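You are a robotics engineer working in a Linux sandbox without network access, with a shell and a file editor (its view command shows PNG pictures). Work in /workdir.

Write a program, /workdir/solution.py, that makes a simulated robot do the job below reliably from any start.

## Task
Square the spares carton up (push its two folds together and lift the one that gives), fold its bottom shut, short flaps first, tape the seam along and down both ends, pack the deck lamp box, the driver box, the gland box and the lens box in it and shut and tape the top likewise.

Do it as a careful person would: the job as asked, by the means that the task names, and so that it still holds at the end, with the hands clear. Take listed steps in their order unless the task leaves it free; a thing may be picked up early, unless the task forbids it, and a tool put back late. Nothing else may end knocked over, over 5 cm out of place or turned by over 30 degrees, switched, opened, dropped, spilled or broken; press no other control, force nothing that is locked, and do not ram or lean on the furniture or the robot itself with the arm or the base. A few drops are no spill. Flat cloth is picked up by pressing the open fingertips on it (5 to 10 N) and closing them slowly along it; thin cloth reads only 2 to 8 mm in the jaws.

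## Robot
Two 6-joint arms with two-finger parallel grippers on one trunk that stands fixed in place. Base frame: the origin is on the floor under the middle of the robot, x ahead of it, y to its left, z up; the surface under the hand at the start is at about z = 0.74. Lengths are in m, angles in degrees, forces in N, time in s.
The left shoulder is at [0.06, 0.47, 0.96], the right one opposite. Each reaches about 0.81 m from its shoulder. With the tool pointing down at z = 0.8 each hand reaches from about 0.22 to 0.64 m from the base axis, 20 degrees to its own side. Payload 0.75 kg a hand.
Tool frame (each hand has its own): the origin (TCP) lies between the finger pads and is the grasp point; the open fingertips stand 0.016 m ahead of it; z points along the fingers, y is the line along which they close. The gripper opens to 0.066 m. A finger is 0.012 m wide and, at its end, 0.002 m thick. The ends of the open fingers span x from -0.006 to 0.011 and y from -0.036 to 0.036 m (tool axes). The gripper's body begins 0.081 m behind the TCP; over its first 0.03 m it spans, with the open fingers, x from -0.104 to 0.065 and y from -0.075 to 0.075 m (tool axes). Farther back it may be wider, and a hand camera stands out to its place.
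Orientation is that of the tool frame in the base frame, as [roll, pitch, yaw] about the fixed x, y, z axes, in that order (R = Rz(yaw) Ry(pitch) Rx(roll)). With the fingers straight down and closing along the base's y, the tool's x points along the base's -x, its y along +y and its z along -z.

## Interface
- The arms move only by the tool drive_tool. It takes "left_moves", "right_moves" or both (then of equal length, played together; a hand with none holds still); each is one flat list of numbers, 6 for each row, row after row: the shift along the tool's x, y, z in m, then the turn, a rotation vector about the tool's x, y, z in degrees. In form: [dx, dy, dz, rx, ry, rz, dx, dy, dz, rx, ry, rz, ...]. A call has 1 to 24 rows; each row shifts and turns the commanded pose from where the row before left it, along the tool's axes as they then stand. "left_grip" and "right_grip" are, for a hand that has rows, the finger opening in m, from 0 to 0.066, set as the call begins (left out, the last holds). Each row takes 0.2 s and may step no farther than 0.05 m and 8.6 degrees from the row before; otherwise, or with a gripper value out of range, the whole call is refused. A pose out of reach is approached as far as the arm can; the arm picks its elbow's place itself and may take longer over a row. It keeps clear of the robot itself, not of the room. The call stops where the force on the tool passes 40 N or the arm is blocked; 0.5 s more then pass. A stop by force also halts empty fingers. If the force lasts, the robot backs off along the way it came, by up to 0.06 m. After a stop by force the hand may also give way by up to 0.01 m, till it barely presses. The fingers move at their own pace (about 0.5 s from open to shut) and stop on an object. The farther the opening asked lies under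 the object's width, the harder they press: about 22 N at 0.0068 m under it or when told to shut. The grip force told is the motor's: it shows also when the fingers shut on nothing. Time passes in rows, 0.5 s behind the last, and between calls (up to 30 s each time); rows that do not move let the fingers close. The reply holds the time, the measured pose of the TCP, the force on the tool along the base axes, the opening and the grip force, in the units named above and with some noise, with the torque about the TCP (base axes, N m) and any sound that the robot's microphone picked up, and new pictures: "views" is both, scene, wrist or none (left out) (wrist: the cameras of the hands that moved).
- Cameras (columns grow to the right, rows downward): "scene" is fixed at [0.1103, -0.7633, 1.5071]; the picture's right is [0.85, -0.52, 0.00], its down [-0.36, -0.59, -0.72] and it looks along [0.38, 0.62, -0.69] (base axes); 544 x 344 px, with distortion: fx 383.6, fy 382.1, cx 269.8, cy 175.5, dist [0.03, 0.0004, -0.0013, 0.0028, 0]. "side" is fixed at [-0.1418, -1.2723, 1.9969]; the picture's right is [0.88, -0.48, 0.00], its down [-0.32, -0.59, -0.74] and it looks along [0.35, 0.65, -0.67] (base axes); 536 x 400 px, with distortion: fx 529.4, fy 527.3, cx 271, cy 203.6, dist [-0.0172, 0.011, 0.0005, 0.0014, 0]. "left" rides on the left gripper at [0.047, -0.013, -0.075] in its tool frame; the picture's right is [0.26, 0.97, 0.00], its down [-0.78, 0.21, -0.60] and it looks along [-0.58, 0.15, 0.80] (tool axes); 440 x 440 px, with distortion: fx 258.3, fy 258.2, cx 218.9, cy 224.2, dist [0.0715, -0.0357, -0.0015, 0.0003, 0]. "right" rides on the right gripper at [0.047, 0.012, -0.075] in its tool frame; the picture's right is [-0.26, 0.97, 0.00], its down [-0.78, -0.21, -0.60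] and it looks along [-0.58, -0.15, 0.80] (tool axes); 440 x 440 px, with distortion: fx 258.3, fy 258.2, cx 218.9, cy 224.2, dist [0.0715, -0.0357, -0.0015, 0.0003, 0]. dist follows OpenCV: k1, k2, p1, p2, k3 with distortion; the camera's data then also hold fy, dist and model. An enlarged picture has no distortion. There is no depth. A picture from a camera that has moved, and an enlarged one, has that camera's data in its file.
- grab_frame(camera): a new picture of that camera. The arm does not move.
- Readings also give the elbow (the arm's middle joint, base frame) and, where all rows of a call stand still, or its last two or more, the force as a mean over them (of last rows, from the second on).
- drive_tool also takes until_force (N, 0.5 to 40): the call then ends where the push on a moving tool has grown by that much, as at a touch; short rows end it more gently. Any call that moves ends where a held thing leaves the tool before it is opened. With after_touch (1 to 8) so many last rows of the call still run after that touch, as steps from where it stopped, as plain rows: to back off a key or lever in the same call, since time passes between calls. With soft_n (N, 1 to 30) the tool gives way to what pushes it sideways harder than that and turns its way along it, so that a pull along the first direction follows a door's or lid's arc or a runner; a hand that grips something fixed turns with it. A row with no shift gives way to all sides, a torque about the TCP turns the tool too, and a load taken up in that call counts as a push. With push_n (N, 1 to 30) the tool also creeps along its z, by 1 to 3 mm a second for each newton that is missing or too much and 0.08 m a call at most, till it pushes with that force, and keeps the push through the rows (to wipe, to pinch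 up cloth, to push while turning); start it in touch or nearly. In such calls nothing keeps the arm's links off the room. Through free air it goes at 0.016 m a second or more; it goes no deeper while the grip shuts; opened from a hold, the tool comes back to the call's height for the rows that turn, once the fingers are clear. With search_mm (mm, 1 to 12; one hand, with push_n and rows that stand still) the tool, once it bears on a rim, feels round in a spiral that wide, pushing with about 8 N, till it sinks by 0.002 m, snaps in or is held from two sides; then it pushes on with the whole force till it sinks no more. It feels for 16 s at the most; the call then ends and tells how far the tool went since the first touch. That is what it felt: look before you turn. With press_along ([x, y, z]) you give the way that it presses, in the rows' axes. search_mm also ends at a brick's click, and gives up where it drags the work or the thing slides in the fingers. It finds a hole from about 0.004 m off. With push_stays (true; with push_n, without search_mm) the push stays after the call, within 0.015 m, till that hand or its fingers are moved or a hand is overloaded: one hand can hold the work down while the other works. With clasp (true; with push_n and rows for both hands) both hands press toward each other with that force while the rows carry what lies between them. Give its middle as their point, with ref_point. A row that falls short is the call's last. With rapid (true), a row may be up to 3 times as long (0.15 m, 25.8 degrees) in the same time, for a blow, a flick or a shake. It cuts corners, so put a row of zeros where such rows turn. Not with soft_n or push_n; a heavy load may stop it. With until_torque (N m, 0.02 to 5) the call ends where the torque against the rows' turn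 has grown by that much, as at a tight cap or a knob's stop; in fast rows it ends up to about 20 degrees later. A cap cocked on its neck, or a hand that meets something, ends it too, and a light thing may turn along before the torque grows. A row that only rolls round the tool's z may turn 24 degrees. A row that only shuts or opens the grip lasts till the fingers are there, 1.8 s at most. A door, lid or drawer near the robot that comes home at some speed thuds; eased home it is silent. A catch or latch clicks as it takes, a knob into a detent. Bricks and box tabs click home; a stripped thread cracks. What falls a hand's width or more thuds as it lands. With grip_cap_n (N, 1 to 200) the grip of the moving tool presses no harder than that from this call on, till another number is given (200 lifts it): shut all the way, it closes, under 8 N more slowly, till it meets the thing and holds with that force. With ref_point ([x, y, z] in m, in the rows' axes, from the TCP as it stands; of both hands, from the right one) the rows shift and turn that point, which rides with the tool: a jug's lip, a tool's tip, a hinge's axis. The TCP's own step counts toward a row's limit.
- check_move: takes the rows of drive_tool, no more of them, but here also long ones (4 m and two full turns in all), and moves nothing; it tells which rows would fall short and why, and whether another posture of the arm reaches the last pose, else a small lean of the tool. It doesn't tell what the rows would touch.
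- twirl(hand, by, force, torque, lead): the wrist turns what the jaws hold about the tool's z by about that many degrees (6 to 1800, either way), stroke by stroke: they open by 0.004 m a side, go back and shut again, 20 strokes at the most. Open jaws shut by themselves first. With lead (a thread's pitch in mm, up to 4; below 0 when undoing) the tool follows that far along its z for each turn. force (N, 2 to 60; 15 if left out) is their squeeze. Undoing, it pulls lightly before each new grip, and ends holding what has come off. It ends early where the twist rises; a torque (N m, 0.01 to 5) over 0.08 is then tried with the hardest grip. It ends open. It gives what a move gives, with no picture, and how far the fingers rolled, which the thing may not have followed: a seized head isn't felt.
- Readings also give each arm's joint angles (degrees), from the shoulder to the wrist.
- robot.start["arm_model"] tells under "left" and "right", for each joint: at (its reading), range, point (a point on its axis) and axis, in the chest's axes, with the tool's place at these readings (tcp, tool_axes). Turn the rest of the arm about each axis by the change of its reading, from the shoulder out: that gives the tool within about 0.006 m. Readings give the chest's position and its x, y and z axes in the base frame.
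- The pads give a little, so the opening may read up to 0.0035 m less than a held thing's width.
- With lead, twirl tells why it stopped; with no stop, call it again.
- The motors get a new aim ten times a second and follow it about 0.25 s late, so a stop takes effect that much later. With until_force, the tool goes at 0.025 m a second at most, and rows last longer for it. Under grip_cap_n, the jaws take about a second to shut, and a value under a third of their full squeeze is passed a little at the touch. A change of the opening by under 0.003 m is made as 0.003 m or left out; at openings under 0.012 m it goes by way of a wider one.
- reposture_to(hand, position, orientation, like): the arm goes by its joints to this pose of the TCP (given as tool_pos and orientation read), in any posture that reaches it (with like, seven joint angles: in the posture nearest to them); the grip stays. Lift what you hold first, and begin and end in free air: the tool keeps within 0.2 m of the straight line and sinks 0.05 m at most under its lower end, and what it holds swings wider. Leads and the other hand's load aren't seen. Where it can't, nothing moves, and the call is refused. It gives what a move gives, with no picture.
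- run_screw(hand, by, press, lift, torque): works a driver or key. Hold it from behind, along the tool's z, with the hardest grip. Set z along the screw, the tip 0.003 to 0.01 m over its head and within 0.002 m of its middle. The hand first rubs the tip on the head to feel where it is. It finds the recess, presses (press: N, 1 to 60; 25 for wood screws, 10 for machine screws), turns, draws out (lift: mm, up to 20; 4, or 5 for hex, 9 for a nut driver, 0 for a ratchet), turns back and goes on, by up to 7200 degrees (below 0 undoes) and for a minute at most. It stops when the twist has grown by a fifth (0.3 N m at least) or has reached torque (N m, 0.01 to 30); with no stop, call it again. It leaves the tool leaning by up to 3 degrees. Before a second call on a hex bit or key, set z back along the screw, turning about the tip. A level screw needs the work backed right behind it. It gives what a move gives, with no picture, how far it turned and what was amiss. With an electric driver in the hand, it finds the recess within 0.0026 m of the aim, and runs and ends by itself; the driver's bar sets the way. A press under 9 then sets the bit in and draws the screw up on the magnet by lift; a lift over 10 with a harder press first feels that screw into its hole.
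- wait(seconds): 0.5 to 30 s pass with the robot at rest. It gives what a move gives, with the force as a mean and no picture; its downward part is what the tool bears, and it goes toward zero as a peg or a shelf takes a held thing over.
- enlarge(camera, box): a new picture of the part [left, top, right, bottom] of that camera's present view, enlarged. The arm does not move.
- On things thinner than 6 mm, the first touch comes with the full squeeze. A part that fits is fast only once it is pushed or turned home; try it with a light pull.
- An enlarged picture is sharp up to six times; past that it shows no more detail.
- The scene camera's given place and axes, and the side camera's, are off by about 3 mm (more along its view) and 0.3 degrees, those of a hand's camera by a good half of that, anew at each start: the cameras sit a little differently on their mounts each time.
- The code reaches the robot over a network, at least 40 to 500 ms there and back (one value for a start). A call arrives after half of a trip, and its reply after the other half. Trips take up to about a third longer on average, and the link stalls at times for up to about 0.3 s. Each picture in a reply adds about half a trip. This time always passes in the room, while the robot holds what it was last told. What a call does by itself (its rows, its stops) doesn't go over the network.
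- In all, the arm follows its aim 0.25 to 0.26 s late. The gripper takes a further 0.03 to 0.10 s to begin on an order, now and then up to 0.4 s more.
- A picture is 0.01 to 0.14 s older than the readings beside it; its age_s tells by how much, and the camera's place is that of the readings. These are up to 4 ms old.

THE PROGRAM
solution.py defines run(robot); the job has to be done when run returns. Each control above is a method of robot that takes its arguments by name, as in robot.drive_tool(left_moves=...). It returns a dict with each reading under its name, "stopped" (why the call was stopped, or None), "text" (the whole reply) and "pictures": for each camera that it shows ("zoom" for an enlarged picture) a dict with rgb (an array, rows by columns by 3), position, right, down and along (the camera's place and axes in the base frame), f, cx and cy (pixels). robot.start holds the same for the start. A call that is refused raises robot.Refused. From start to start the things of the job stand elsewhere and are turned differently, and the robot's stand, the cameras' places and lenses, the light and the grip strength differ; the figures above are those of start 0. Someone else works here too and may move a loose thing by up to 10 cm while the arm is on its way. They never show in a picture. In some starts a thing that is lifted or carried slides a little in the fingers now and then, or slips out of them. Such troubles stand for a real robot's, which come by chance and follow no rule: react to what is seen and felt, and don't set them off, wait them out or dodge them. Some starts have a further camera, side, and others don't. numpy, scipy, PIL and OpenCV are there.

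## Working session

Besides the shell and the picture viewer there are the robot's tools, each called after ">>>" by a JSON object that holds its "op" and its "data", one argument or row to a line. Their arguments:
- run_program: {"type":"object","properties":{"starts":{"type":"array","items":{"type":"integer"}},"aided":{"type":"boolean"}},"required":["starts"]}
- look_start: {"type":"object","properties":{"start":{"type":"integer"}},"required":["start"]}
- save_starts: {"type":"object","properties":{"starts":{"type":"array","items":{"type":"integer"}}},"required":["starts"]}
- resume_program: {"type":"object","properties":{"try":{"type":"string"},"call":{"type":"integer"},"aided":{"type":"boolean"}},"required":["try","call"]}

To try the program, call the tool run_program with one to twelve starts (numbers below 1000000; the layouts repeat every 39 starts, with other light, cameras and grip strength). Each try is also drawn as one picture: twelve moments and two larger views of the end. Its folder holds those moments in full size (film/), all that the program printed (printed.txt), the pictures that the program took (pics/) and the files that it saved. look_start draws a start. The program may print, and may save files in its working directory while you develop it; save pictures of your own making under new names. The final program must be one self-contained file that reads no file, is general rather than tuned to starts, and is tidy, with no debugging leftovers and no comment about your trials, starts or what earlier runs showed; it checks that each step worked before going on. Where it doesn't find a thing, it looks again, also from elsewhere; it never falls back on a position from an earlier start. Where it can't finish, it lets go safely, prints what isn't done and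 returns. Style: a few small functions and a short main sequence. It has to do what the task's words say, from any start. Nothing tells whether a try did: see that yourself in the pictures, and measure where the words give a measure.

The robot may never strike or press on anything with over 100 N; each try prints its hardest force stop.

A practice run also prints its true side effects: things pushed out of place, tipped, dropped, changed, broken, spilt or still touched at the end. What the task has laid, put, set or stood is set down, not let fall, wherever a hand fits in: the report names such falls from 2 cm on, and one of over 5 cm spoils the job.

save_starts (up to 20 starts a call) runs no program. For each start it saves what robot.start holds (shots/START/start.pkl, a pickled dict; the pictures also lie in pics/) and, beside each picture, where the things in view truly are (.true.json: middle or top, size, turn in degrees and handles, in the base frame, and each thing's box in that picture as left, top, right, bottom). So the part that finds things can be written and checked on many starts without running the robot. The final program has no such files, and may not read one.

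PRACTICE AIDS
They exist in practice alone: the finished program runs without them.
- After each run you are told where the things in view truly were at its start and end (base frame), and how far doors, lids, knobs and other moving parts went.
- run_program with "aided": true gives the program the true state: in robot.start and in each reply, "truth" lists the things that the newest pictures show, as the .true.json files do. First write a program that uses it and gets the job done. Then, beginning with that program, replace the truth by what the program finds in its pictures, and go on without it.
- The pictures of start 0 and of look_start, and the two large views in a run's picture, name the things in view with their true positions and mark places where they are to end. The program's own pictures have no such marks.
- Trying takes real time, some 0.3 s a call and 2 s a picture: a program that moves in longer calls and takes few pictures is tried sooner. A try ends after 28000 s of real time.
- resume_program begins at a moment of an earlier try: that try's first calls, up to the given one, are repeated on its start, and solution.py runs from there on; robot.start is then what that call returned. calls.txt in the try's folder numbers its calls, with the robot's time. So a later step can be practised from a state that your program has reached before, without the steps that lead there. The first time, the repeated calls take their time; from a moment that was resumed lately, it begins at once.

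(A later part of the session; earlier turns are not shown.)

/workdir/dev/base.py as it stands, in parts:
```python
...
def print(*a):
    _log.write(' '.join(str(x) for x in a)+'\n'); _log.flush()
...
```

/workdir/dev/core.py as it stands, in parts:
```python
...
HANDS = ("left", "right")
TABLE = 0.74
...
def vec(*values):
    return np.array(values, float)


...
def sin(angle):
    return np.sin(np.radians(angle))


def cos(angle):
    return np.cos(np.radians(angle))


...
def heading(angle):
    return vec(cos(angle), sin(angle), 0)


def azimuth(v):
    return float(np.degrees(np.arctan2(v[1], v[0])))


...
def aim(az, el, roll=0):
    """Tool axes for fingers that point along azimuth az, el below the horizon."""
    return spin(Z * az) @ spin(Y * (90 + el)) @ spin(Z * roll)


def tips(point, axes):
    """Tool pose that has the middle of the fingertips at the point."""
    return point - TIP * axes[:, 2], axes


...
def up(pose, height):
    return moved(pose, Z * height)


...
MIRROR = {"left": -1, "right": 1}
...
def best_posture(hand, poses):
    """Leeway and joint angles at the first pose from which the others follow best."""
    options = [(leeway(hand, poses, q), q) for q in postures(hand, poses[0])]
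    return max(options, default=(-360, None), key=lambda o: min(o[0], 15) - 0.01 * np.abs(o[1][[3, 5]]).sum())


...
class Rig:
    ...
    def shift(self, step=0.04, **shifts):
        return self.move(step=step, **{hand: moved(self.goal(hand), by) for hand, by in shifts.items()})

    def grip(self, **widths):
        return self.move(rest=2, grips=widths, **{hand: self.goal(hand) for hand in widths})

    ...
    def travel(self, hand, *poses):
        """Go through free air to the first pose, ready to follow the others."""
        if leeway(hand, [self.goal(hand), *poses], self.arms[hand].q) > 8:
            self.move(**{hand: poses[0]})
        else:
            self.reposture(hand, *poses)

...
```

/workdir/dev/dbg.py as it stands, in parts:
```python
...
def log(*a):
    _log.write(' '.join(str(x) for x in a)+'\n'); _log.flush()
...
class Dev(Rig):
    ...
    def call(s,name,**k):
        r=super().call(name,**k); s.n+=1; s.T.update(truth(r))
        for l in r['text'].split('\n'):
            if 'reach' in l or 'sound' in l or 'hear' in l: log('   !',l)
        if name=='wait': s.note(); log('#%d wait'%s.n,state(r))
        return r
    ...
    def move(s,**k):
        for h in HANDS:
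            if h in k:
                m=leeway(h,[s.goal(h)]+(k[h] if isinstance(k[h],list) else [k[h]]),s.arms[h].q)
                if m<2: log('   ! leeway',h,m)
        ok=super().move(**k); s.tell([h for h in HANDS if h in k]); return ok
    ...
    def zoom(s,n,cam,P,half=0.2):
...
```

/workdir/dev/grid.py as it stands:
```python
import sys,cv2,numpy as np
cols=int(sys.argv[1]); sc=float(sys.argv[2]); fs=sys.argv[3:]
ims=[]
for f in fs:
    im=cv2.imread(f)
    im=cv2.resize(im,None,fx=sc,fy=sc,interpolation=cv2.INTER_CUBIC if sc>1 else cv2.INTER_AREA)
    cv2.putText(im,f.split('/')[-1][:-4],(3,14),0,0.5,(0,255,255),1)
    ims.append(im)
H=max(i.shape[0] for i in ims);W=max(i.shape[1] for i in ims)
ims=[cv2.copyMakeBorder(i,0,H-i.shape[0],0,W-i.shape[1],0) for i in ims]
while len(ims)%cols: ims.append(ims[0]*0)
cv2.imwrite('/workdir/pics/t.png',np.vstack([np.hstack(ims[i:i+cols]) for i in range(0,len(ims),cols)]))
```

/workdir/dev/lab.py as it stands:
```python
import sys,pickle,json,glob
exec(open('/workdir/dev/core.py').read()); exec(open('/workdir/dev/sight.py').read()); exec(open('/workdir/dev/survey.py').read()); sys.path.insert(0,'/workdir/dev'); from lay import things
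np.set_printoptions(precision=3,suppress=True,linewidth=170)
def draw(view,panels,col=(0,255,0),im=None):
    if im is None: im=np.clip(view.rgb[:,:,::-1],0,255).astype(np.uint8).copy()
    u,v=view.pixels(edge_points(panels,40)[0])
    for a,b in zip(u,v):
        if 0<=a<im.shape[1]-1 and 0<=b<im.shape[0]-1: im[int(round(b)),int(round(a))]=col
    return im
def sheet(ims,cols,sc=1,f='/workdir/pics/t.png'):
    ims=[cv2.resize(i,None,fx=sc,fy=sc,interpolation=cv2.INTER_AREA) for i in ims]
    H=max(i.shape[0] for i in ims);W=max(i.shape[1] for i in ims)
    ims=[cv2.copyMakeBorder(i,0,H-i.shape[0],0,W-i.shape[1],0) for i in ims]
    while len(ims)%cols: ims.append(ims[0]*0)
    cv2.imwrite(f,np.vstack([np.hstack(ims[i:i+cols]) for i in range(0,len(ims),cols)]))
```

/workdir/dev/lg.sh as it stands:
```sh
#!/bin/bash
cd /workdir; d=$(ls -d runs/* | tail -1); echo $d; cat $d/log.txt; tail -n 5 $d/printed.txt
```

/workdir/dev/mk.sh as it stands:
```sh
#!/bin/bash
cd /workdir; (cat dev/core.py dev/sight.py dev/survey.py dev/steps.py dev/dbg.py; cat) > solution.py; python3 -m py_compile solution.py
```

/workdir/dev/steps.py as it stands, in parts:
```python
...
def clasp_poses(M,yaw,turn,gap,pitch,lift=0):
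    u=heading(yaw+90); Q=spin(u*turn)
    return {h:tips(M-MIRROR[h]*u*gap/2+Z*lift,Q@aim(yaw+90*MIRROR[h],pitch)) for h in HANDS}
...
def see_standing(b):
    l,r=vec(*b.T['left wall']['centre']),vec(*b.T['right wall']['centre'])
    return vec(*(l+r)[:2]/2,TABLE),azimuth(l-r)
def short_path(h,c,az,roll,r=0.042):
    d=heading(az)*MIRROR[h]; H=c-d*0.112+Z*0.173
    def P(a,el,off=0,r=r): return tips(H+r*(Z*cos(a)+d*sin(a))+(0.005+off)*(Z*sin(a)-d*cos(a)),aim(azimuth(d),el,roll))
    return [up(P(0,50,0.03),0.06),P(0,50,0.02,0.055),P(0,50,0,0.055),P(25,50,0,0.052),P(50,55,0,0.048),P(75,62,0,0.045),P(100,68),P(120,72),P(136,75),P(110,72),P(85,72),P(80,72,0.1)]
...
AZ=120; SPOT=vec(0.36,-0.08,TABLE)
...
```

>>> {"op": "resume_program", "data": {
  "try": "035_start10",
  "call": 85,
  "aided": true
}}

```text
start 10: the program ran to its end; ended at 164 s after 6 calls; force stops 0; side effects: none; picture: runs/036_start10/film.png
truly, at the start (base frame, m): spares carton middle [0.38, -0.175, 0.742], turned -90.0 degrees; deck lamp box middle [0.283, 0.039, 0.761], turned -50.0 degrees; spares carton inside top [0.335, -0.175, 0.818], turned -90.0 degrees; driver box middle [0.468, 0.174, 0.755], turned -34.0 degrees; gland box middle [0.332, 0.234, 0.756], turned 122.0 degrees; lens box middle [0.59, 0.064, 0.753], turned 79.0 degrees; spares carton left bottom flap middle [0.295, -0.14, 0.748], turned to 0.0 degrees (shut 90.0, open 0.0); spares carton left wall middle [0.38, -0.14, 0.748], turned to 2.0 degrees (shut 90.0, open 0.0); spares carton front bottom flap middle [0.291, -0.175, 0.742], turned to 0.0 degrees (shut 90.0, open 0.0); spares carton left top flap middle [0.465, -0.14, 0.748], turned to 0.0 degrees (shut 90.0, open 0.0); spares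 carton back bottom flap middle [0.291, -0.325, 0.751], turned to 0.0 degrees (shut 90.0, open 0.0); spares carton front top flap middle [0.469, -0.175, 0.742], turned to 0.0 degrees (shut 90.0, open 0.0); spares carton back wall middle [0.38, -0.325, 0.751], turned to 178.0 degrees (shut 90.0, open 0.0); spares carton right bottom flap middle [0.295, -0.36, 0.744], turned to -0.0 degrees (shut 90.0, open 0.0); spares carton right wall middle [0.38, -0.36, 0.744], turned to 2.0 degrees (shut 90.0, open 0.0); spares carton back top flap middle [0.469, -0.325, 0.751], turned to 0.0 degrees (shut 90.0, open 0.0)
truly, at the end (base frame, m): spares carton middle [0.271, -0.136, 0.866], turned -31.0 degrees; deck lamp box middle [0.472, 0.282, 0.761], turned -90.0 degrees; spares carton inside top [0.311, -0.071, 0.911], turned -31.0 degrees; driver box middle [0.382, 0.282, 0.755], turned -91.0 degrees; gland box middle [0.292, 0.28, 0.756], turned 0.0 degrees; lens box middle [0.59, 0.064, 0.753], turned 79.0 degrees; spares carton left bottom flap middle [0.241, -0.036, 0.951], turned to -0.0 degrees (shut 90.0, open 0.0); spares carton right bottom flap middle [0.431, -0.154, 0.951], turned to -0.0 degrees (shut 90.0, open 0.0); spares carton front bottom flap middle [0.271, -0.136, 0.955], turned to 0.1 degrees (shut 90.0, open 0.0); spares carton left wall middle [0.241, -0.036, 0.866], turned to 63.0 degrees (shut 90.0, open 0.0); spares carton right wall middle [0.431, -0.154, 0.866], turned to 63.0 degrees (shut 90.0, open 0.0); spares carton back bottom flap middle [0.401, -0.054, 0.955], turned to -0.0 degrees (shut 90.0, open 0.0); spares carton back wall middle [0.401, -0.054, 0.866], turned to 117.0 degrees (shut 90.0, open 0.0); spares carton left top flap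 middle [0.241, -0.036, 0.782], turned to -0.0 degrees (shut 90.0, open 0.0); spares carton right top flap middle [0.431, -0.154, 0.782], turned to 0.0 degrees (shut 90.0, open 0.0); spares carton front top flap middle [0.271, -0.136, 0.778], turned to 0.1 degrees (shut 90.0, open 0.0)
truly, parts that move: spares carton left bottom flap turns from 90 (shut) to 0 (open) degrees: 0 at the start, 0 to 0 on the way, -0 at the end; spares carton left wall turns from 90 (shut) to 0 (open) degrees: 2 at the start, 2 to 89.5 on the way, 63 at the end; spares carton front bottom flap turns from 90 (shut) to 0 (open) degrees: 0 at the start, 0 to 0.1 on the way, 0.1 at the end; spares carton left top flap turns from 90 (shut) to 0 (open) degrees: 0 at the start, 0 to 0 on the way, -0 at the end; spares carton back bottom flap turns from 90 (shut) to 0 (open) degrees: 0 at the start, 0 to 0 on the way, -0 at the end; spares carton front top flap turns from 90 (shut) to 0 (open) degrees: 0 at the start, 0 to 0.5 on the way, 0.1 at the end; spares carton back wall turns from 90 (shut) to 0 (open) degrees: 178 at the start, 90.5 to 178 on the way, 117 at the end; spares carton right bottom flap turns from 90 (shut) to 0 (open) degrees: -0 at the start, -0 to -0 on the way, -0 at the end
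```

```bash
cd /workdir; dev/lg.sh; d=$(ls -d runs/* | tail -1); python3 dev/grid.py 3 0.7 $d/{a,b,c}.png
```

```text
runs/036_start10
resumed 0.0045 ../035_start10/hist.pkl call 85
== yaw_tmp after call 85 t 154.8
#86 L[301,19,875] e[-1,0,1] F[-1,3,3] R[418,-179,876] e[1,1,2] F[-4,-2,1]  | rw 61 c[0.27,-0.134,0.866] y-31 t90
#87 L[285,50,872] e[0,0,-2] F[1,-5,-3] R[435,-209,875] e[0,1,1] F[-6,-1,2]  | rw 63 c[0.271,-0.136,0.866] y-31 t90
   ! leeway left -51.04423985680387
   ! leeway right 1.6778534400376657
   ! left hand out of reach, approached as far as the arm can: row 5 (row 5: the arm can't take that pose from this posture; short by 0.033 m and 3.0 degrees)
#88 L[281,56,987] e[0,0,0] F[0,-1,-3] R[439,-216,1023] e[0,0,0] F[-1,-1,-3]  | rw 63 c[0.271,-0.136,0.866] y-31 t90
== short_flaps after call 88 t 160.8
[ 0.336 -0.095  0.74 ] 148.15754274001483
#90 L[282,56,1002] e[1,0,16] F[1,-2,-3] w0 R[440,-214,1030] e[2,2,7] F[0,2,-2] w0  | rw 63 c[0.271,-0.136,0.866] y-31 t90
#91 jump(25) L[202,-12,1029] e[0,0,1] F[0,6,-2] w0  | rw 63 c[0.271,-0.136,0.866] y-31 t90
es
    log('==',f.__name__,'after call',b.n,'t',b.reading['t']); f(b); b.note(); b.flush()
                                                              ~^^^
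  File "solution.py", line 706, in short_flaps
    for h in HANDS: b.travel(h,*P[h])
                    ~~~~~~~~^^^^^^^^^
  File "solution.py", line 317, in travel
    self.reposture(hand, *poses)
    ~~~~~~~~~~~~~~^^^^^^^^^^^^^^
  File "solution.py", line 764, in reposture
    super().reposture(hand,*poses); s.tell([hand],' jump(%d)'%m)
    ~~~~~~~~~~~~~~~~~^^^^^^^^^^^^^
  File "solution.py", line 304, in reposture
    raise Failed(f"a place is out of the {hand} arm's reach")
<run_path>.Failed: a place is out of the right arm's reach
[ WARN:0@0.019] global loadsave.cpp:275 findDecoder imread_('runs/036_start10/b.png'): can't open/read file: check file path/integrity
Traceback (most recent call last):
  File "/workdir/dev/grid.py", line 6, in <module>
    im=cv2.resize(im,None,fx=sc,fy=sc,interpolation=cv2.INTER_CUBIC if sc>1 else cv2.INTER_AREA)
cv2.error: OpenCV(4.12.0) /io/opencv/modules/imgproc/src/resize.cpp:4208: error: (-215:Assertion failed) !ssize.empty() in function 'resize'
```

View /workdir/pics/t.png

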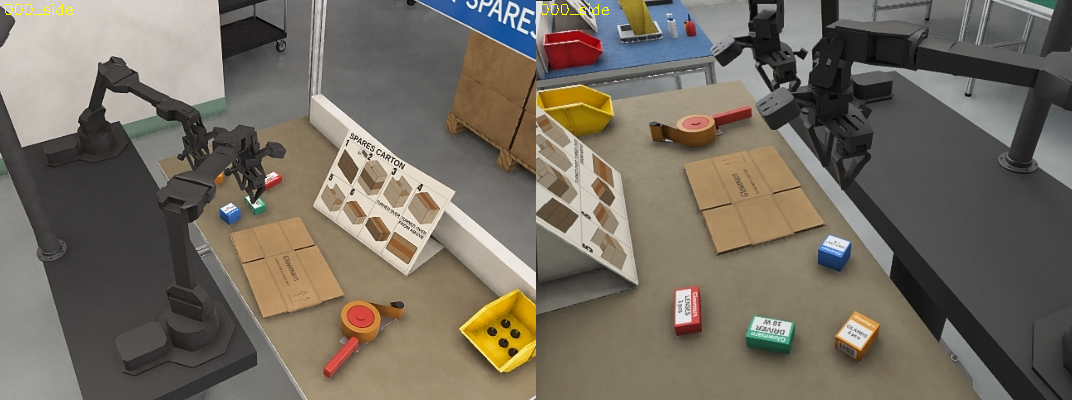

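```bash
cd /workdir; cat >> dev/steps.py <<'E'
def yaw_tmp(b):
    M0=vec(0.365,-0.033,0.835); M=SPOT+Z*0.095
    b.move(**clasp_poses(M0,7,0,0.21,15,0.033))
    b.move(**clasp_poses(M0,7,0,0.21,15,0.05))
    for k in (0.2,0.4,0.6,0.8,1):
        b.move(**clasp_poses(M0+(M-M0)*k,7+23*k,0,0.21,15+7*k,0.05),step=0.015,turn=4)
    b.move(**clasp_poses(M,AZ-90,0,0.21,22,0.033),step=0.015,turn=4)
    b.move(**clasp_poses(M,AZ-90,0,0.27,22,0.033),step=0.01)
    b.move(**clasp_poses(M,AZ-90,0,0.3,22,0.2))
E
echo "def run(robot): stages(robot,yaw_tmp,short_flaps)" | dev/mk.sh; cat > dev/sh.sh <<'E'
#!/bin/bash
cd /workdir; rm -f pics/t.png; d=$(ls -d runs/* | tail -1); c=$1; s=$2; shift; shift; f=""; for n in "$@"; do [ -f $d/$n.png ] && f="$f $d/$n.png"; done; python3 dev/grid.py $c $s $f
E
chmod +x dev/sh.sh
```

```text
(no output)
```

>>> {"op": "resume_program", "data": {
  "try": "035_start10",
  "call": 85,
  "aided": true
}}

```text
start 10: the program ran to its end; ended at 184 s after 22 calls; force stops 0; side effects: none; picture: runs/037_start10/film.png
truly, at the start (base frame, m): spares carton middle [0.38, -0.175, 0.742], turned -90.0 degrees; deck lamp box middle [0.283, 0.039, 0.761], turned -50.0 degrees; spares carton inside top [0.335, -0.175, 0.818], turned -90.0 degrees; driver box middle [0.468, 0.174, 0.755], turned -34.0 degrees; gland box middle [0.332, 0.234, 0.756], turned 122.0 degrees; lens box middle [0.59, 0.064, 0.753], turned 79.0 degrees; spares carton left bottom flap middle [0.295, -0.14, 0.748], turned to 0.0 degrees (shut 90.0, open 0.0); spares carton left wall middle [0.38, -0.14, 0.748], turned to 2.0 degrees (shut 90.0, open 0.0); spares carton front bottom flap middle [0.291, -0.175, 0.742], turned to 0.0 degrees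 (shut 90.0, open 0.0); spares carton left top flap middle [0.465, -0.14, 0.748], turned to 0.0 degrees (shut 90.0, open 0.0); spares carton back bottom flap middle [0.291, -0.325, 0.751], turned to 0.0 degrees (shut 90.0, open 0.0); spares carton front top flap middle [0.469, -0.175, 0.742], turned to 0.0 degrees (shut 90.0, open 0.0); spares carton back wall middle [0.38, -0.325, 0.751], turned to 178.0 degrees (shut 90.0, open 0.0); spares carton right bottom flap middle [0.295, -0.36, 0.744], turned to -0.0 degrees (shut 90.0, open 0.0); spares carton right wall middle [0.38, -0.36, 0.744], turned to 2.0 degrees (shut 90.0, open 0.0); spares carton back top flap middle [0.469, -0.325, 0.751], turned to 0.0 degrees (shut 90.0, open 0.0)
truly, at the end (base frame, m): spares carton middle [0.288, -0.169, 0.866], turned -1.0 degrees; deck lamp box middle [0.472, 0.282, 0.761], turned -90.0 degrees; spares carton inside top [0.289, -0.092, 0.911], turned -1.0 degrees; driver box middle [0.382, 0.282, 0.755], turned -91.0 degrees; gland box middle [0.292, 0.28, 0.756], turned 0.0 degrees; lens box middle [0.59, 0.064, 0.753], turned 79.0 degrees; spares carton right bottom flap middle [0.439, -0.107, 0.951], turned to 1.2 degrees (shut 90.0, open 0.0); spares carton left bottom flap middle [0.217, -0.101, 0.951], turned to 1.3 degrees (shut 90.0, open 0.0); spares carton back bottom flap middle [0.369, -0.038, 0.955], turned to -0.7 degrees (shut 90.0, open 0.0); spares carton front bottom flap middle [0.288, -0.169, 0.955], turned to -0.8 degrees (shut 90.0, open 0.0); spares carton right wall middle [0.44, -0.107, 0.866], turned to 58.5 degrees (shut 90.0, open 0.0); spares carton left wall middle [0.217, -0.1, 0.866], turned to 58.5 degrees (shut 90.0, open 0.0); spares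 carton back wall middle [0.369, -0.039, 0.866], turned to 121.5 degrees (shut 90.0, open 0.0); spares carton right top flap middle [0.44, -0.107, 0.782], turned to 0.0 degrees (shut 90.0, open 0.0); spares carton left top flap middle [0.217, -0.101, 0.782], turned to 0.5 degrees (shut 90.0, open 0.0); spares carton back top flap middle [0.369, -0.039, 0.778], turned to -0.3 degrees (shut 90.0, open 0.0)
truly, parts that move: spares carton left bottom flap turns from 90 (shut) to 0 (open) degrees: 0 at the start, 0 to 3.3 on the way, 1.3 at the end; spares carton left wall turns from 90 (shut) to 0 (open) degrees: 2 at the start, 2 to 89.7 on the way, 58.5 at the end; spares carton front bottom flap turns from 90 (shut) to 0 (open) degrees: 0 at the start, -1 to 0.1 on the way, -0.8 at the end; spares carton left top flap turns from 90 (shut) to 0 (open) degrees: 0 at the start, 0 to 0.5 on the way, 0.5 at the end; spares carton back bottom flap turns from 90 (shut) to 0 (open) degrees: 0 at the start, -0.8 to 0 on the way, -0.7 at the end; spares carton front top flap turns from 90 (shut) to 0 (open) degrees: 0 at the start, 0 to 0.3 on the way, 0.2 at the end; spares carton back wall turns from 90 (shut) to 0 (open) degrees: 178 at the start, 90.3 to 178 on the way, 121.5 at the end; spares carton right bottom flap turns from 90 (shut) to 0 (open) degrees: -0 at the start, -0 to 2.4 on the way, 1.2 at the end
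```

```bash
cd /workdir; dev/lg.sh; dev/sh.sh 3 0.7 a b c
```

```text
runs/037_start10
resumed 0.0000 ../036_start10/hist.pkl call 85
== yaw_tmp after call 85 t 154.8
#86 L[357,93,870] e[6,7,-2] F[3,8,-2] R[389,-162,870] e[10,-10,-2] F[6,-9,-4]  | rw 89 c[0.279,-0.047,0.868] y-83 t90
#87 L[355,94,882] e[5,7,-7] F[2,7,-5] R[388,-161,888] e[9,-8,-1] F[6,-9,-4]  | rw 90 c[0.278,-0.047,0.883] y-83 t90
#88 L[342,82,881] e[2,7,-9] F[0,11,-5] R[395,-168,889] e[7,-8,-1] F[-1,-13,2]  | rw 85 c[0.268,-0.065,0.877] y-74 t90
#89 L[330,66,887] e[0,2,-3] F[2,0,-4] R[399,-169,890] e[2,-2,0] F[-4,-3,1]  | rw 69 c[0.238,-0.09,0.872] y-54 t88
#90 L[319,51,889] e[0,0,-2] F[3,-1,-4] R[405,-174,891] e[0,0,1] F[-4,-2,2]  | rw 68 c[0.25,-0.106,0.866] y-47 t90
#91 L[309,39,888] e[-1,1,-2] F[-1,2,-4] R[412,-179,891] e[-1,0,0] F[-5,-1,2]  | rw 67 c[0.257,-0.121,0.866] y-42 t90
#92 L[299,25,888] e[-1,1,-3] F[-1,2,0] R[421,-184,891] e[1,0,0] F[-7,-1,2]  | rw 67 c[0.262,-0.137,0.866] y-38 t90
#93 L[300,24,876] e[0,0,2] F[-1,3,2] R[421,-184,875] e[2,0,1] F[-4,-1,2]  | rw 67 c[0.263,-0.139,0.866] y-37 t90
#94 L[285,50,873] e[0,0,-1] F[3,-4,-5] R[434,-208,874] e[-1,1,0] F[-7,0,1]  | rw 67 c[0.263,-0.139,0.866] y-37 t90
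#95 L[275,62,1039] e[-2,-1,-2] F[-1,-1,-4] R[441,-221,1041] e[-1,2,0] F[-1,1,-2]  | rw 67 c[0.263,-0.139,0.866] y-37 t90
== short_flaps after call 95 t 165.5
[ 0.33 -0.1   0.74] 142.46270858511036
#97 L[275,62,1040] e[-2,-1,-1] F[0,-1,-3] w0 R[441,-221,1043] e[-1,1,2] F[0,1,-1] w0  | rw 67 c[0.263,-0.139,0.866] y-37 t90
#98 jump(25) L[205,-4,1029] e[0,0,1] F[0,6,-1] w0  | rw 67 c[0.263,-0.139,0.866] y-37 t90
#99 jump(13) R[452,-193,1027] e[-2,3,0] F[-8,-2,-3] w0  | rw 67 c[0.263,-0.139,0.866] y-37 t90
#100 L[229,-22,982] e[1,1,1] F[-1,5,-1] w0 R[431,-177,981] e[0,0,1] F[8,3,0] w0  | rw 67 c[0.263,-0.14,0.866] y-37 t90
#101 L[260,-46,962] e[0,1,1] F[-3,7,-1] w0 R[401,-155,964] e[2,-1,3] F[8,3,0] w0  | lbf 3 rbf 2 rw 46 c[0.288,-0.149,0.866] y-2 t90
#102 L[268,-54,928] e[-1,0,2] F[-4,8,0] w0 R[399,-151,935] e[9,-5,10] F[14,2,5] w0  | lbf 3 rbf 2 rw 36 c[0.284,-0.147,0.867] y1 t90
#103 L[264,-50,908] e[1,-1,6] F[-4,7,2] w0 R[403,-155,908] e[8,-5,6] F[9,1,6] w0  | lbf 2 rw 35 c[0.285,-0.147,0.867] y2 t90
#105 L[268,-55,935] e[-2,-1,-2] F[-1,0,-3] w0 R[392,-150,936] e[3,-4,0] F[2,-1,-3] w0  | lbf 3 rw 30 c[0.281,-0.15,0.89] y3 t93
#106 L[256,-43,1039] e[1,0,0] F[0,-1,-2] w0 R[403,-157,1039] e[-1,0,0] F[-6,-5,-4] w0  | rw 58 c[0.288,-0.169,0.866] y-1 t90
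```

View /workdir/pics/t.png

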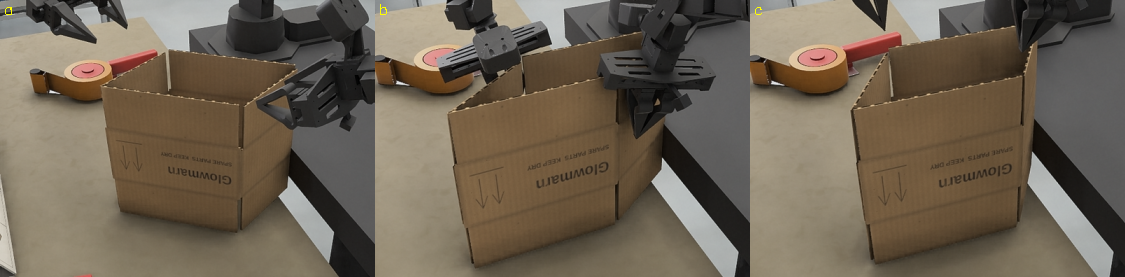

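```bash
cd /workdir; cat >> dev/steps.py <<'E'
def rise_tmp(b):
    b.shift(left=Z*0.16,right=Z*0.16)
def short_flaps(b):
    c,az=see_standing(b); log(c,az)
    P={h:short_path(h,c,az,55) for h in HANDS}
    b.grip(left=0,right=0)
    for h in HANDS: b.travel(h,*P[h])
    for i,j in ((1,3),(3,4),(4,5),(5,6),(6,7),(7,9)): b.move(**{h:P[h][i:j] for h in HANDS},step=0.008,turn=4)
    b.zoom('b','side',SPOT+Z*0.15,0.25)
    b.move(**{h:P[h][9:11] for h in HANDS},step=0.008,turn=4)
    b.move(**{h:P[h][11:] for h in HANDS})
    b.zoom('c','side',SPOT+Z*0.15,0.25)
E
echo "def run(robot): stages(robot,rise_tmp,short_flaps)" | dev/mk.sh
```

```text
(no output)
```

>>> {"op": "resume_program", "data": {
  "try": "035_start10",
  "call": 86,
  "aided": true
}}

```text
start 10: the program ran to its end; ended at 178 s after 14 calls; force stops 0; side effects: none; picture: runs/038_start10/film.png
truly, at the start (base frame, m): spares carton middle [0.38, -0.175, 0.742], turned -90.0 degrees; deck lamp box middle [0.283, 0.039, 0.761], turned -50.0 degrees; spares carton inside top [0.335, -0.175, 0.818], turned -90.0 degrees; driver box middle [0.468, 0.174, 0.755], turned -34.0 degrees; gland box middle [0.332, 0.234, 0.756], turned 122.0 degrees; lens box middle [0.59, 0.064, 0.753], turned 79.0 degrees; spares carton left bottom flap middle [0.295, -0.14, 0.748], turned to 0.0 degrees (shut 90.0, open 0.0); spares carton left wall middle [0.38, -0.14, 0.748], turned to 2.0 degrees (shut 90.0, open 0.0); spares carton front bottom flap middle [0.291, -0.175, 0.742], turned to 0.0 degrees (shut 90.0, open 0.0); spares carton left top flap middle [0.465, -0.14, 0.748], turned to 0.0 degrees (shut 90.0, open 0.0); spares carton back bottom flap middle [0.291, -0.325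, 0.751], turned to 0.0 degrees (shut 90.0, open 0.0); spares carton front top flap middle [0.469, -0.175, 0.742], turned to 0.0 degrees (shut 90.0, open 0.0); spares carton back wall middle [0.38, -0.325, 0.751], turned to 178.0 degrees (shut 90.0, open 0.0); spares carton right bottom flap middle [0.295, -0.36, 0.744], turned to -0.0 degrees (shut 90.0, open 0.0); spares carton right wall middle [0.38, -0.36, 0.744], turned to 2.0 degrees (shut 90.0, open 0.0); spares carton back top flap middle [0.469, -0.325, 0.751], turned to 0.0 degrees (shut 90.0, open 0.0)
truly, at the end (base frame, m): spares carton middle [0.276, -0.048, 0.866], turned -82.0 degrees; deck lamp box middle [0.472, 0.282, 0.761], turned -90.0 degrees; spares carton inside top [0.352, -0.037, 0.911], turned -82.0 degrees; driver box middle [0.382, 0.282, 0.755], turned -91.0 degrees; gland box middle [0.292, 0.28, 0.756], turned 0.0 degrees; lens box middle [0.59, 0.064, 0.753], turned 79.0 degrees; spares carton left bottom flap middle [0.34, 0.037, 0.929], turned to 64.9 degrees (shut 90.0, open 0.0); spares carton right bottom flap middle [0.364, -0.116, 0.93], turned to 64.7 degrees (shut 90.0, open 0.0); spares carton back bottom flap middle [0.428, -0.03, 0.955], turned to 0.0 degrees (shut 90.0, open 0.0); spares carton front bottom flap middle [0.276, -0.048, 0.955], turned to 0.1 degrees (shut 90.0, open 0.0); spares carton left wall middle [0.336, 0.072, 0.866], turned to 88.6 degrees (shut 90.0, open 0.0); spares carton right wall middle [0.368, -0.15, 0.866], turned to 88.6 degrees (shut 90.0, open 0.0); spares carton back wall middle [0.428, -0.03, 0.866], turned to 91.4 degrees (shut 90.0, open 0.0); spares carton left top flap middle [0.336, 0.072, 0.782], turned to 0.0 degrees (shut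 90.0, open 0.0); spares carton right top flap middle [0.368, -0.15, 0.782], turned to 0.0 degrees (shut 90.0, open 0.0); spares carton back top flap middle [0.429, -0.03, 0.778], turned to -0.4 degrees (shut 90.0, open 0.0)
truly, parts that move: spares carton left bottom flap turns from 90 (shut) to 0 (open) degrees: 0 at the start, 0 to 126.8 on the way, 64.9 at the end; spares carton left wall turns from 90 (shut) to 0 (open) degrees: 2 at the start, 2 to 88.6 on the way, 88.6 at the end; spares carton front bottom flap turns from 90 (shut) to 0 (open) degrees: 0 at the start, 0 to 0.1 on the way, 0.1 at the end; spares carton left top flap turns from 90 (shut) to 0 (open) degrees: 0 at the start, 0 to 0 on the way, 0 at the end; spares carton back bottom flap turns from 90 (shut) to 0 (open) degrees: 0 at the start, 0 to 0 on the way, 0 at the end; spares carton front top flap turns from 90 (shut) to 0 (open) degrees: 0 at the start, 0 to 0.2 on the way, 0.2 at the end; spares carton back wall turns from 90 (shut) to 0 (open) degrees: 178 at the start, 91.4 to 178 on the way, 91.4 at the end; spares carton right bottom flap turns from 90 (shut) to 0 (open) degrees: -0 at the start, -0 to 126.7 on the way, 64.7 at the end
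```

```bash
cd /workdir; dev/lg.sh; dev/sh.sh 3 0.7 a b c
```

```text
runs/038_start10
resumed 0.0018 ../035_start10/hist.pkl call 87
== rise_tmp after call 87 t 156.2
#88 L[353,117,1031] e[2,0,-2] F[2,0,-2] R[388,-182,1032] e[1,0,0] F[0,0,-4]  | rw 89 c[0.277,-0.047,0.866] y-82 t90
== short_flaps after call 88 t 157.8
[ 0.354 -0.037  0.74 ] 98.23896057563522
#89 L[353,117,1032] e[2,1,0] F[0,-2,-2] w0 R[389,-182,1033] e[1,0,1] F[-1,0,-2] w0  | rw 89 c[0.277,-0.047,0.866] y-82 t90
#90 jump(25) L[332,118,1026] e[0,-1,-2] F[1,-1,-3] w0  | rw 89 c[0.277,-0.047,0.866] y-82 t90
#91 jump(25) R[375,-190,1028] e[-2,3,0] F[0,1,-3] w0  | rw 89 c[0.277,-0.047,0.866] y-82 t90
#92 L[336,88,981] e[0,0,1] F[-3,3,-1] w0 R[372,-163,980] e[0,0,0] F[-4,-3,0] w0  | rw 89 c[0.277,-0.047,0.866] y-82 t90
#93 L[341,69,977] e[2,3,3] F[-3,8,1] w0 R[372,-145,975] e[3,-4,0] F[-2,-8,2] w0  | lbf 18 rbf 15 rw 88 c[0.277,-0.048,0.866] y-82 t90
#94 L[344,50,967] e[2,1,6] F[-2,6,3] w0 R[370,-127,964] e[3,-2,3] F[-3,-6,3] w0  | lbf 40 rbf 38 rw 88 c[0.277,-0.048,0.866] y-82 t90
#95 L[344,37,953] e[1,-2,9] F[-3,4,4] w0 R[367,-113,950] e[1,1,7] F[-2,-3,5] w0  | lbf 61 rbf 60 rw 88 c[0.276,-0.049,0.866] y-82 t90
#96 L[343,34,936] e[0,-3,10] F[-2,2,4] w0 R[365,-109,933] e[0,4,7] F[-2,-2,4] w0  | lbf 82 rbf 84 rw 88 c[0.275,-0.049,0.866] y-82 t90
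#97 L[341,41,909] e[-1,-4,7] F[-2,2,3] w0 R[364,-115,907] e[-1,5,5] F[-4,-1,3] w0  | lbf 126 rbf 126 rw 89 c[0.275,-0.049,0.866] y-82 t90
#99 L[344,37,938] e[0,0,1] F[0,-2,-2] w0 R[364,-112,938] e[-1,0,1] F[-1,1,-1] w0  | lbf 79 rbf 76 rw 89 c[0.276,-0.048,0.866] y-82 t90
#100 L[341,56,1038] e[0,1,-1] F[1,0,-2] w0 R[367,-131,1039] e[-1,0,0] F[-1,0,-3] w0  | lbf 65 rbf 65 rw 89 c[0.276,-0.048,0.866] y-82 t90
```

View /workdir/pics/t.png

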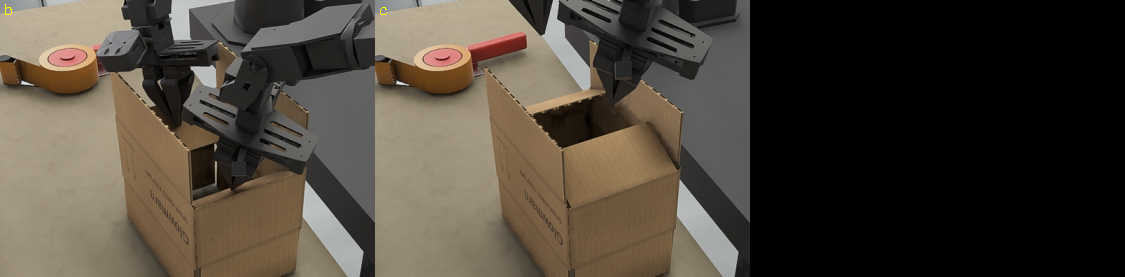

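```bash
cd /workdir; cat >> dev/steps.py <<'E'
def long_path(h,c,az,station,r=0.055):
    side=-MIRROR[h]; t=heading(az); d=-side*heading(az-90); H=c-d*0.076+Z*0.177+t*station
    R=aim(az+180-30,50,90) if h=='left' else aim(az-90+25,55,0)
    def P(a,off=0): return tips(H+r*(Z*cos(a)+d*sin(a))+(0.005+off)*(Z*sin(a)-d*cos(a)),R)
    return [up(P(0,0.03),0.07),P(0,0.02)]+[P(a) for a in (0,15,30,45,60,75,92)]+[P(70),P(45),up(P(30,0.02),0.06)]
def long_flaps(b):
    c,az=see_standing(b); log(c,az)
    P={h:long_path(h,c,az,-MIRROR[h]*0.03) for h in HANDS}
    for h in HANDS: b.travel(h,*P[h])
    for i,j in ((1,3),(3,4),(4,5),(5,6),(6,7),(7,9)): b.move(**{h:P[h][i:j] for h in HANDS},step=0.008,turn=4)
    b.zoom('b','side',SPOT+Z*0.15,0.25)
    b.move(**{h:P[h][9:11] for h in HANDS},step=0.008,turn=4)
    b.move(**{h:P[h][11:] for h in HANDS})
    b.zoom('c','side',SPOT+Z*0.15,0.25)
E
echo "def run(robot): stages(robot,long_flaps)" | dev/mk.sh
```

```text
(no output)
```

>>> {"op": "resume_program", "data": {
  "try": "038_start10",
  "call": 100,
  "aided": true
}}

```text
start 10: the program ran to its end; ended at 178 s after 0 calls; force stops 0; side effects: none; picture: runs/039_start10/film.png
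truly, at the start (base frame, m): spares carton middle [0.38, -0.175, 0.742], turned -90.0 degrees; deck lamp box middle [0.283, 0.039, 0.761], turned -50.0 degrees; spares carton inside top [0.335, -0.175, 0.818], turned -90.0 degrees; driver box middle [0.468, 0.174, 0.755], turned -34.0 degrees; gland box middle [0.332, 0.234, 0.756], turned 122.0 degrees; lens box middle [0.59, 0.064, 0.753], turned 79.0 degrees; spares carton left bottom flap middle [0.295, -0.14, 0.748], turned to 0.0 degrees (shut 90.0, open 0.0); spares carton left wall middle [0.38, -0.14, 0.748], turned to 2.0 degrees (shut 90.0, open 0.0); spares carton front bottom flap middle [0.291, -0.175, 0.742], turned to 0.0 degrees (shut 90.0, open 0.0); spares carton left top flap middle [0.465, -0.14, 0.748], turned to 0.0 degrees (shut 90.0, open 0.0); spares carton back bottom flap middle [0.291, -0.325, 0.751], turned to 0.0 degrees (shut 90.0, open 0.0); spares carton front top flap middle [0.469, -0.175, 0.742], turned to 0.0 degrees (shut 90.0, open 0.0); spares carton back wall middle [0.38, -0.325, 0.751], turned to 178.0 degrees (shut 90.0, open 0.0); spares carton right bottom flap middle [0.295, -0.36, 0.744], turned to -0.0 degrees (shut 90.0, open 0.0); spares carton right wall middle [0.38, -0.36, 0.744], turned to 2.0 degrees (shut 90.0, open 0.0); spares carton back top flap middle [0.469, -0.325, 0.751], turned to 0.0 degrees (shut 90.0, open 0.0)
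truly, at the end (base frame, m): spares carton middle [0.276, -0.048, 0.866], turned -82.0 degrees; deck lamp box middle [0.472, 0.282, 0.761], turned -90.0 degrees; spares carton inside top [0.352, -0.037, 0.911], turned -82.0 degrees; driver box middle [0.382, 0.282, 0.755], turned -91.0 degrees; gland box middle [0.292, 0.28, 0.756], turned 0.0 degrees; lens box middle [0.59, 0.064, 0.753], turned 79.0 degrees; spares carton left bottom flap middle [0.34, 0.037, 0.929], turned to 64.9 degrees (shut 90.0, open 0.0); spares carton right bottom flap middle [0.364, -0.116, 0.93], turned to 64.7 degrees (shut 90.0, open 0.0); spares carton back bottom flap middle [0.428, -0.03, 0.955], turned to 0.0 degrees (shut 90.0, open 0.0); spares carton front bottom flap middle [0.276, -0.048, 0.955], turned to 0.1 degrees (shut 90.0, open 0.0); spares carton left wall middle [0.336, 0.072, 0.866], turned to 88.6 degrees (shut 90.0, open 0.0); spares carton right wall middle [0.368, -0.15, 0.866], turned to 88.6 degrees (shut 90.0, open 0.0); spares carton back wall middle [0.428, -0.03, 0.866], turned to 91.4 degrees (shut 90.0, open 0.0); spares carton left top flap middle [0.336, 0.072, 0.782], turned to 0.0 degrees (shut 90.0, open 0.0); spares carton right top flap middle [0.368, -0.15, 0.782], turned to 0.0 degrees (shut 90.0, open 0.0); spares carton back top flap middle [0.429, -0.03, 0.778], turned to -0.4 degrees (shut 90.0, open 0.0)
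truly, parts that move: spares carton left bottom flap turns from 90 (shut) to 0 (open) degrees: 0 at the start, 0 to 126.8 on the way, 64.9 at the end; spares carton left wall turns from 90 (shut) to 0 (open) degrees: 2 at the start, 2 to 88.6 on the way, 88.6 at the end; spares carton front bottom flap turns from 90 (shut) to 0 (open) degrees: 0 at the start, 0 to 0.1 on the way, 0.1 at the end; spares carton left top flap turns from 90 (shut) to 0 (open) degrees: 0 at the start, 0 to 0 on the way, 0 at the end; spares carton back bottom flap turns from 90 (shut) to 0 (open) degrees: 0 at the start, 0 to 0 on the way, 0 at the end; spares carton front top flap turns from 90 (shut) to 0 (open) degrees: 0 at the start, 0 to 0.2 on the way, 0.2 at the end; spares carton back wall turns from 90 (shut) to 0 (open) degrees: 178 at the start, 91.4 to 178 on the way, 91.4 at the end; spares carton right bottom flap turns from 90 (shut) to 0 (open) degrees: -0 at the start, -0 to 126.7 on the way, 64.7 at the end
```

```bash
cd /workdir; dev/lg.sh; dev/sh.sh 2 0.7 a b c
```

```text
runs/039_start10
resumed 0.0027 ../038_start10/hist.pkl call 101
== long_flaps after call 101 t 178.2
[ 0.352 -0.039  0.74 ] 98.20235424462558
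ages
    log('==',f.__name__,'after call',b.n,'t',b.reading['t']); f(b); b.note(); b.flush()
                                                              ~^^^
  File "solution.py", line 741, in long_flaps
    for h in HANDS: b.travel(h,*P[h])
                    ~~~~~~~~^^^^^^^^^
  File "solution.py", line 317, in travel
    self.reposture(hand, *poses)
    ~~~~~~~~~~~~~~^^^^^^^^^^^^^^
  File "solution.py", line 799, in reposture
    super().reposture(hand,*poses); s.tell([hand],' jump(%d)'%m)
    ~~~~~~~~~~~~~~~~~^^^^^^^^^^^^^
  File "solution.py", line 304, in reposture
    raise Failed(f"a place is out of the {hand} arm's reach")
<run_path>.Failed: a place is out of the left arm's reach
Traceback (most recent call last):
  File "/workdir/dev/grid.py", line 9, in <module>
    H=max(i.shape[0] for i in ims);W=max(i.shape[1] for i in ims)
ValueError: max() iterable argument is empty
```

View /workdir/pics/t.png

```text
The path /workdir/pics/t.png does not exist. Please provide a valid path.
```

```bash
cd /workdir; sed -i 's/def long_path(h,c,az,station,r=0.055):/def long_path(h,c,az,station,r=0.055,skew=20,el=45):/; s/aim(az+180-30,50,90)/aim(az+180-skew,el,90)/' dev/steps.py; cat > /tmp/a.py <<'E'
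exec(open('/workdir/dev/lab.py').read()); exec(open('/workdir/dev/steps.py').read())
for c,az in ((vec(0.352,-0.039,TABLE),98),(SPOT,120),(vec(0.36,-0.06,TABLE),115)):
  print(c,az,'right',int(best_posture('right',long_path('right',c,az,0))[0]))
  for st in (0,0.03,0.06):
    print(st,[[int(best_posture('left',long_path('left',c,az,st,skew=k,el=el))[0]) for el in (30,40,50)] for k in (0,15,30)])
E
python3 /tmp/a.py
```

```text
[ 0.352 -0.039  0.74 ] 98 right 26
0 [[24, 25, 24], [26, 25, -360], [-360, -360, -360]]
0.03 [[24, 25, 25], [26, 26, 24], [22, 16, -360]]
0.06 [[24, 25, 22], [26, 26, 25], [22, 19, 12]]
[ 0.36 -0.08  0.74] 120 right 26
0 [[-31, 24, 26], [22, 26, 25], [26, 26, 24]]
0.03 [[-12, 23, 26], [22, 18, 26], [25, 26, 23]]
0.06 [[-5, 23, 25], [22, 23, 26], [25, 26, 26]]
[ 0.36 -0.06  0.74] 115 right 26
0 [[15, 26, 26], [24, 26, 25], [26, 26, 20]]
0.03 [[15, 23, 26], [24, 25, 26], [26, 26, 25]]
0.06 [[16, 19, 26], [24, 24, 26], [26, 26, 26]]
```

```bash
cd /workdir; sed -i 's/skew=20,el=45/skew=20,el=40/' dev/steps.py; echo "def run(robot): stages(robot,long_flaps)" | dev/mk.sh
```

```text
(no output)
```

>>> {"op": "resume_program", "data": {
  "try": "038_start10",
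  "call": 100,
  "aided": true
}}

```text
start 10: the program ran to its end; ended at 197 s after 12 calls; force stops 0; side effects: none; picture: runs/040_start10/film.png
truly, at the start (base frame, m): spares carton middle [0.38, -0.175, 0.742], turned -90.0 degrees; deck lamp box middle [0.283, 0.039, 0.761], turned -50.0 degrees; spares carton inside top [0.335, -0.175, 0.818], turned -90.0 degrees; driver box middle [0.468, 0.174, 0.755], turned -34.0 degrees; gland box middle [0.332, 0.234, 0.756], turned 122.0 degrees; lens box middle [0.59, 0.064, 0.753], turned 79.0 degrees; spares carton left bottom flap middle [0.295, -0.14, 0.748], turned to 0.0 degrees (shut 90.0, open 0.0); spares carton left wall middle [0.38, -0.14, 0.748], turned to 2.0 degrees (shut 90.0, open 0.0); spares carton front bottom flap middle [0.291, -0.175, 0.742], turned to 0.0 degrees (shut 90.0, open 0.0); spares carton left top flap middle [0.465, -0.14, 0.748], turned to 0.0 degrees (shut 90.0, open 0.0); spares carton back bottom flap middle [0.291, -0.325, 0.751], turned to 0.0 degrees (shut 90.0, open 0.0); spares carton front top flap middle [0.469, -0.175, 0.742], turned to 0.0 degrees (shut 90.0, open 0.0); spares carton back wall middle [0.38, -0.325, 0.751], turned to 178.0 degrees (shut 90.0, open 0.0); spares carton right bottom flap middle [0.295, -0.36, 0.744], turned to -0.0 degrees (shut 90.0, open 0.0); spares carton right wall middle [0.38, -0.36, 0.744], turned to 2.0 degrees (shut 90.0, open 0.0); spares carton back top flap middle [0.469, -0.325, 0.751], turned to 0.0 degrees (shut 90.0, open 0.0)
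truly, at the end (base frame, m): spares carton middle [0.343, -0.119, 0.898], turned -38.0 degrees; deck lamp box middle [0.472, 0.282, 0.761], turned -90.0 degrees; spares carton inside top [0.422, -0.086, 0.923], turned -38.0 degrees; driver box middle [0.382, 0.282, 0.755], turned -91.0 degrees; gland box middle [0.292, 0.28, 0.756], turned 0.0 degrees; lens box middle [0.59, 0.064, 0.753], turned 79.0 degrees; spares carton left wall middle [0.348, -0.025, 0.993], turned to 88.1 degrees (shut 90.0, open 0.0); spares carton left bottom flap middle [0.402, -0.073, 0.997], turned to 64.3 degrees (shut 90.0, open 0.0); spares carton back bottom flap middle [0.501, -0.056, 0.945], turned to 1.1 degrees (shut 90.0, open 0.0); spares carton left top flap middle [0.295, 0.024, 0.948], turned to 0.0 degrees (shut 90.0, open 0.0); spares carton back wall middle [0.446, -0.005, 0.898], turned to 91.9 degrees (shut 90.0, open 0.0); spares carton front bottom flap middle [0.4, -0.169, 0.945], turned to 1.3 degrees (shut 90.0, open 0.0); spares carton front top flap middle [0.287, -0.069, 0.851], turned to -1.1 degrees (shut 90.0, open 0.0); spares carton back top flap middle [0.389, 0.045, 0.851], turned to 1.3 degrees (shut 90.0, open 0.0); spares carton right bottom flap middle [0.467, -0.123, 0.866], turned to 63.8 degrees (shut 90.0, open 0.0); spares carton right wall middle [0.441, -0.098, 0.803], turned to 88.1 degrees (shut 90.0, open 0.0)
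truly, parts that move: spares carton left bottom flap turns from 90 (shut) to 0 (open) degrees: 0 at the start, 0 to 65 on the way, 64.3 at the end; spares carton left wall turns from 90 (shut) to 0 (open) degrees: 2 at the start, 2 to 91.3 on the way, 88.1 at the end; spares carton front bottom flap turns from 90 (shut) to 0 (open) degrees: 0 at the start, 0 to 6.3 on the way, 1.3 at the end; spares carton left top flap turns from 90 (shut) to 0 (open) degrees: 0 at the start, 0 to 0 on the way, 0 at the end; spares carton back bottom flap turns from 90 (shut) to 0 (open) degrees: 0 at the start, 0 to 6.3 on the way, 1.1 at the end; spares carton front top flap turns from 90 (shut) to 0 (open) degrees: 0 at the start, -1.6 to 1.3 on the way, -1.1 at the end; spares carton back wall turns from 90 (shut) to 0 (open) degrees: 178 at the start, 88.7 to 178 on the way, 91.9 at the end; spares carton right bottom flap turns from 90 (shut) to 0 (open) degrees: -0 at the start, -0 to 64.9 on the way, 63.8 at the end
```

```bash
cd /workdir; dev/lg.sh; dev/sh.sh 2 0.7 a b c
```

```text
runs/040_start10
resumed 0.0000 ../039_start10/hist.pkl call 101
== long_flaps after call 101 t 178.2
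[ 0.352 -0.039  0.74 ] 98.20235424462558
#102 jump(25) L[461,18,1054] e[1,0,2] F[-7,5,-2] w0  | lbf 65 rbf 65 rw 89 c[0.276,-0.048,0.866] y-82 t90
#103 R[239,-90,1055] e[1,-1,0] F[2,6,2] w0  | lbf 65 rbf 65 rw 89 c[0.276,-0.048,0.866] y-82 t90
#104 L[432,14,982] e[1,0,0] F[6,-4,0] w0 R[268,-85,985] e[-1,1,0] F[-2,-4,-1] w0  | lbf 65 rbf 65 rw 88 c[0.276,-0.049,0.866] y-81 t90
#105 L[421,15,981] e[5,3,-1] F[9,-3,0] w0 R[280,-82,984] e[-2,1,0] F[-4,-3,-1] w0  | bbf 4 fbf 4 lbf 65 rbf 65 rw 89 c[0.296,-0.093,0.866] y-61 t90
#106 L[420,21,979] e[18,10,2] F[15,2,2] w0 R[288,-80,978] e[-9,1,-3] F[-11,-11,0] w0  | bbf 6 fbf 6 lbf 65 rbf 65 rw 90 c[0.307,-0.099,0.866] y-57 t90
#107 L[422,27,979] e[32,19,9] F[21,7,5] w0 R[295,-80,967] e[-14,0,-5] F[-20,-16,2] w0  | bbf 6 fbf 6 lbf 65 rbf 65 rw 90 c[0.316,-0.097,0.866] y-54 t90
#108 L[428,36,976] e[47,29,17] F[23,11,7] w0 R[306,-79,957] e[-12,-1,-5] F[-20,-18,3] w0  | bbf 6 btf 4 fbf 6 lbf 65 rbf 65 rw 90 c[0.329,-0.096,0.866] y-51 t90
#109 L[436,49,942] e[0,0,0] F[1,0,1] w0 R[316,-80,926] e[0,0,0] F[-2,-2,4] w0 stopped in row 5 (left hand): the arm was blocked (hand on something outsid | bbf 2 lbf 65 rbf 65 rw 90 c[0.344,-0.094,0.866] y-47 t90
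#111 L[432,38,983] e[41,29,14] F[7,16,0] w0 R[303,-81,974] e[-6,-1,2] F[-11,-9,-5] w0  | bbf 6 lbf 65 rbf 65 rw 90 c[0.321,-0.089,0.905] y-46 t93
#112 L[425,19,1061] e[5,6,14] F[-3,7,-4] w0 R[278,-85,1057] e[-2,-1,7] F[-3,-2,-4] w0  | bbf 3 lbf 64 rbf 64 rw 91 c[0.308,-0.109,0.944] y-50 t94
```

View /workdir/pics/t.png

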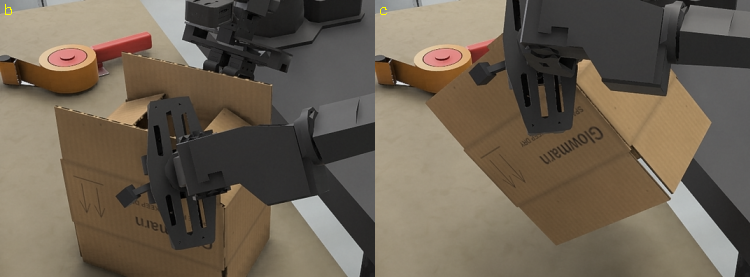

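```bash
cd /workdir; cat >> dev/steps.py <<'E'
def set_test(b):
    c,az=see_standing(b); b.quiet=True
    def P(h,a,el,off=0,r=0.042):
        d=heading(az)*MIRROR[h]; H=c-d*0.112+Z*0.173
        return tips(H+r*(Z*cos(a)+d*sin(a))+(0.005+off)*(Z*sin(a)-d*cos(a)),aim(azimuth(d),el,55))
    def go(*L,**k): b.move(**{h:[P(h,*l) for l in L] for h in HANDS},**k)
    go((60,70,0.01))
    for deep,el,hold in ((136,75,0.5),(136,75,3),(136,75,10),(136,75,30),(150,82,0.5),(150,82,5),(165,88,0.5),(165,88,5)):
        go((80,70),(110,72),(deep,el),step=0.012); b.call('wait',seconds=hold)
        go((110,72),(85,70),(60,70,0.01),step=0.012); b.call('wait',seconds=1)
E
echo "def run(robot): stages(robot,set_test)" | dev/mk.sh
```

```text
(no output)
```

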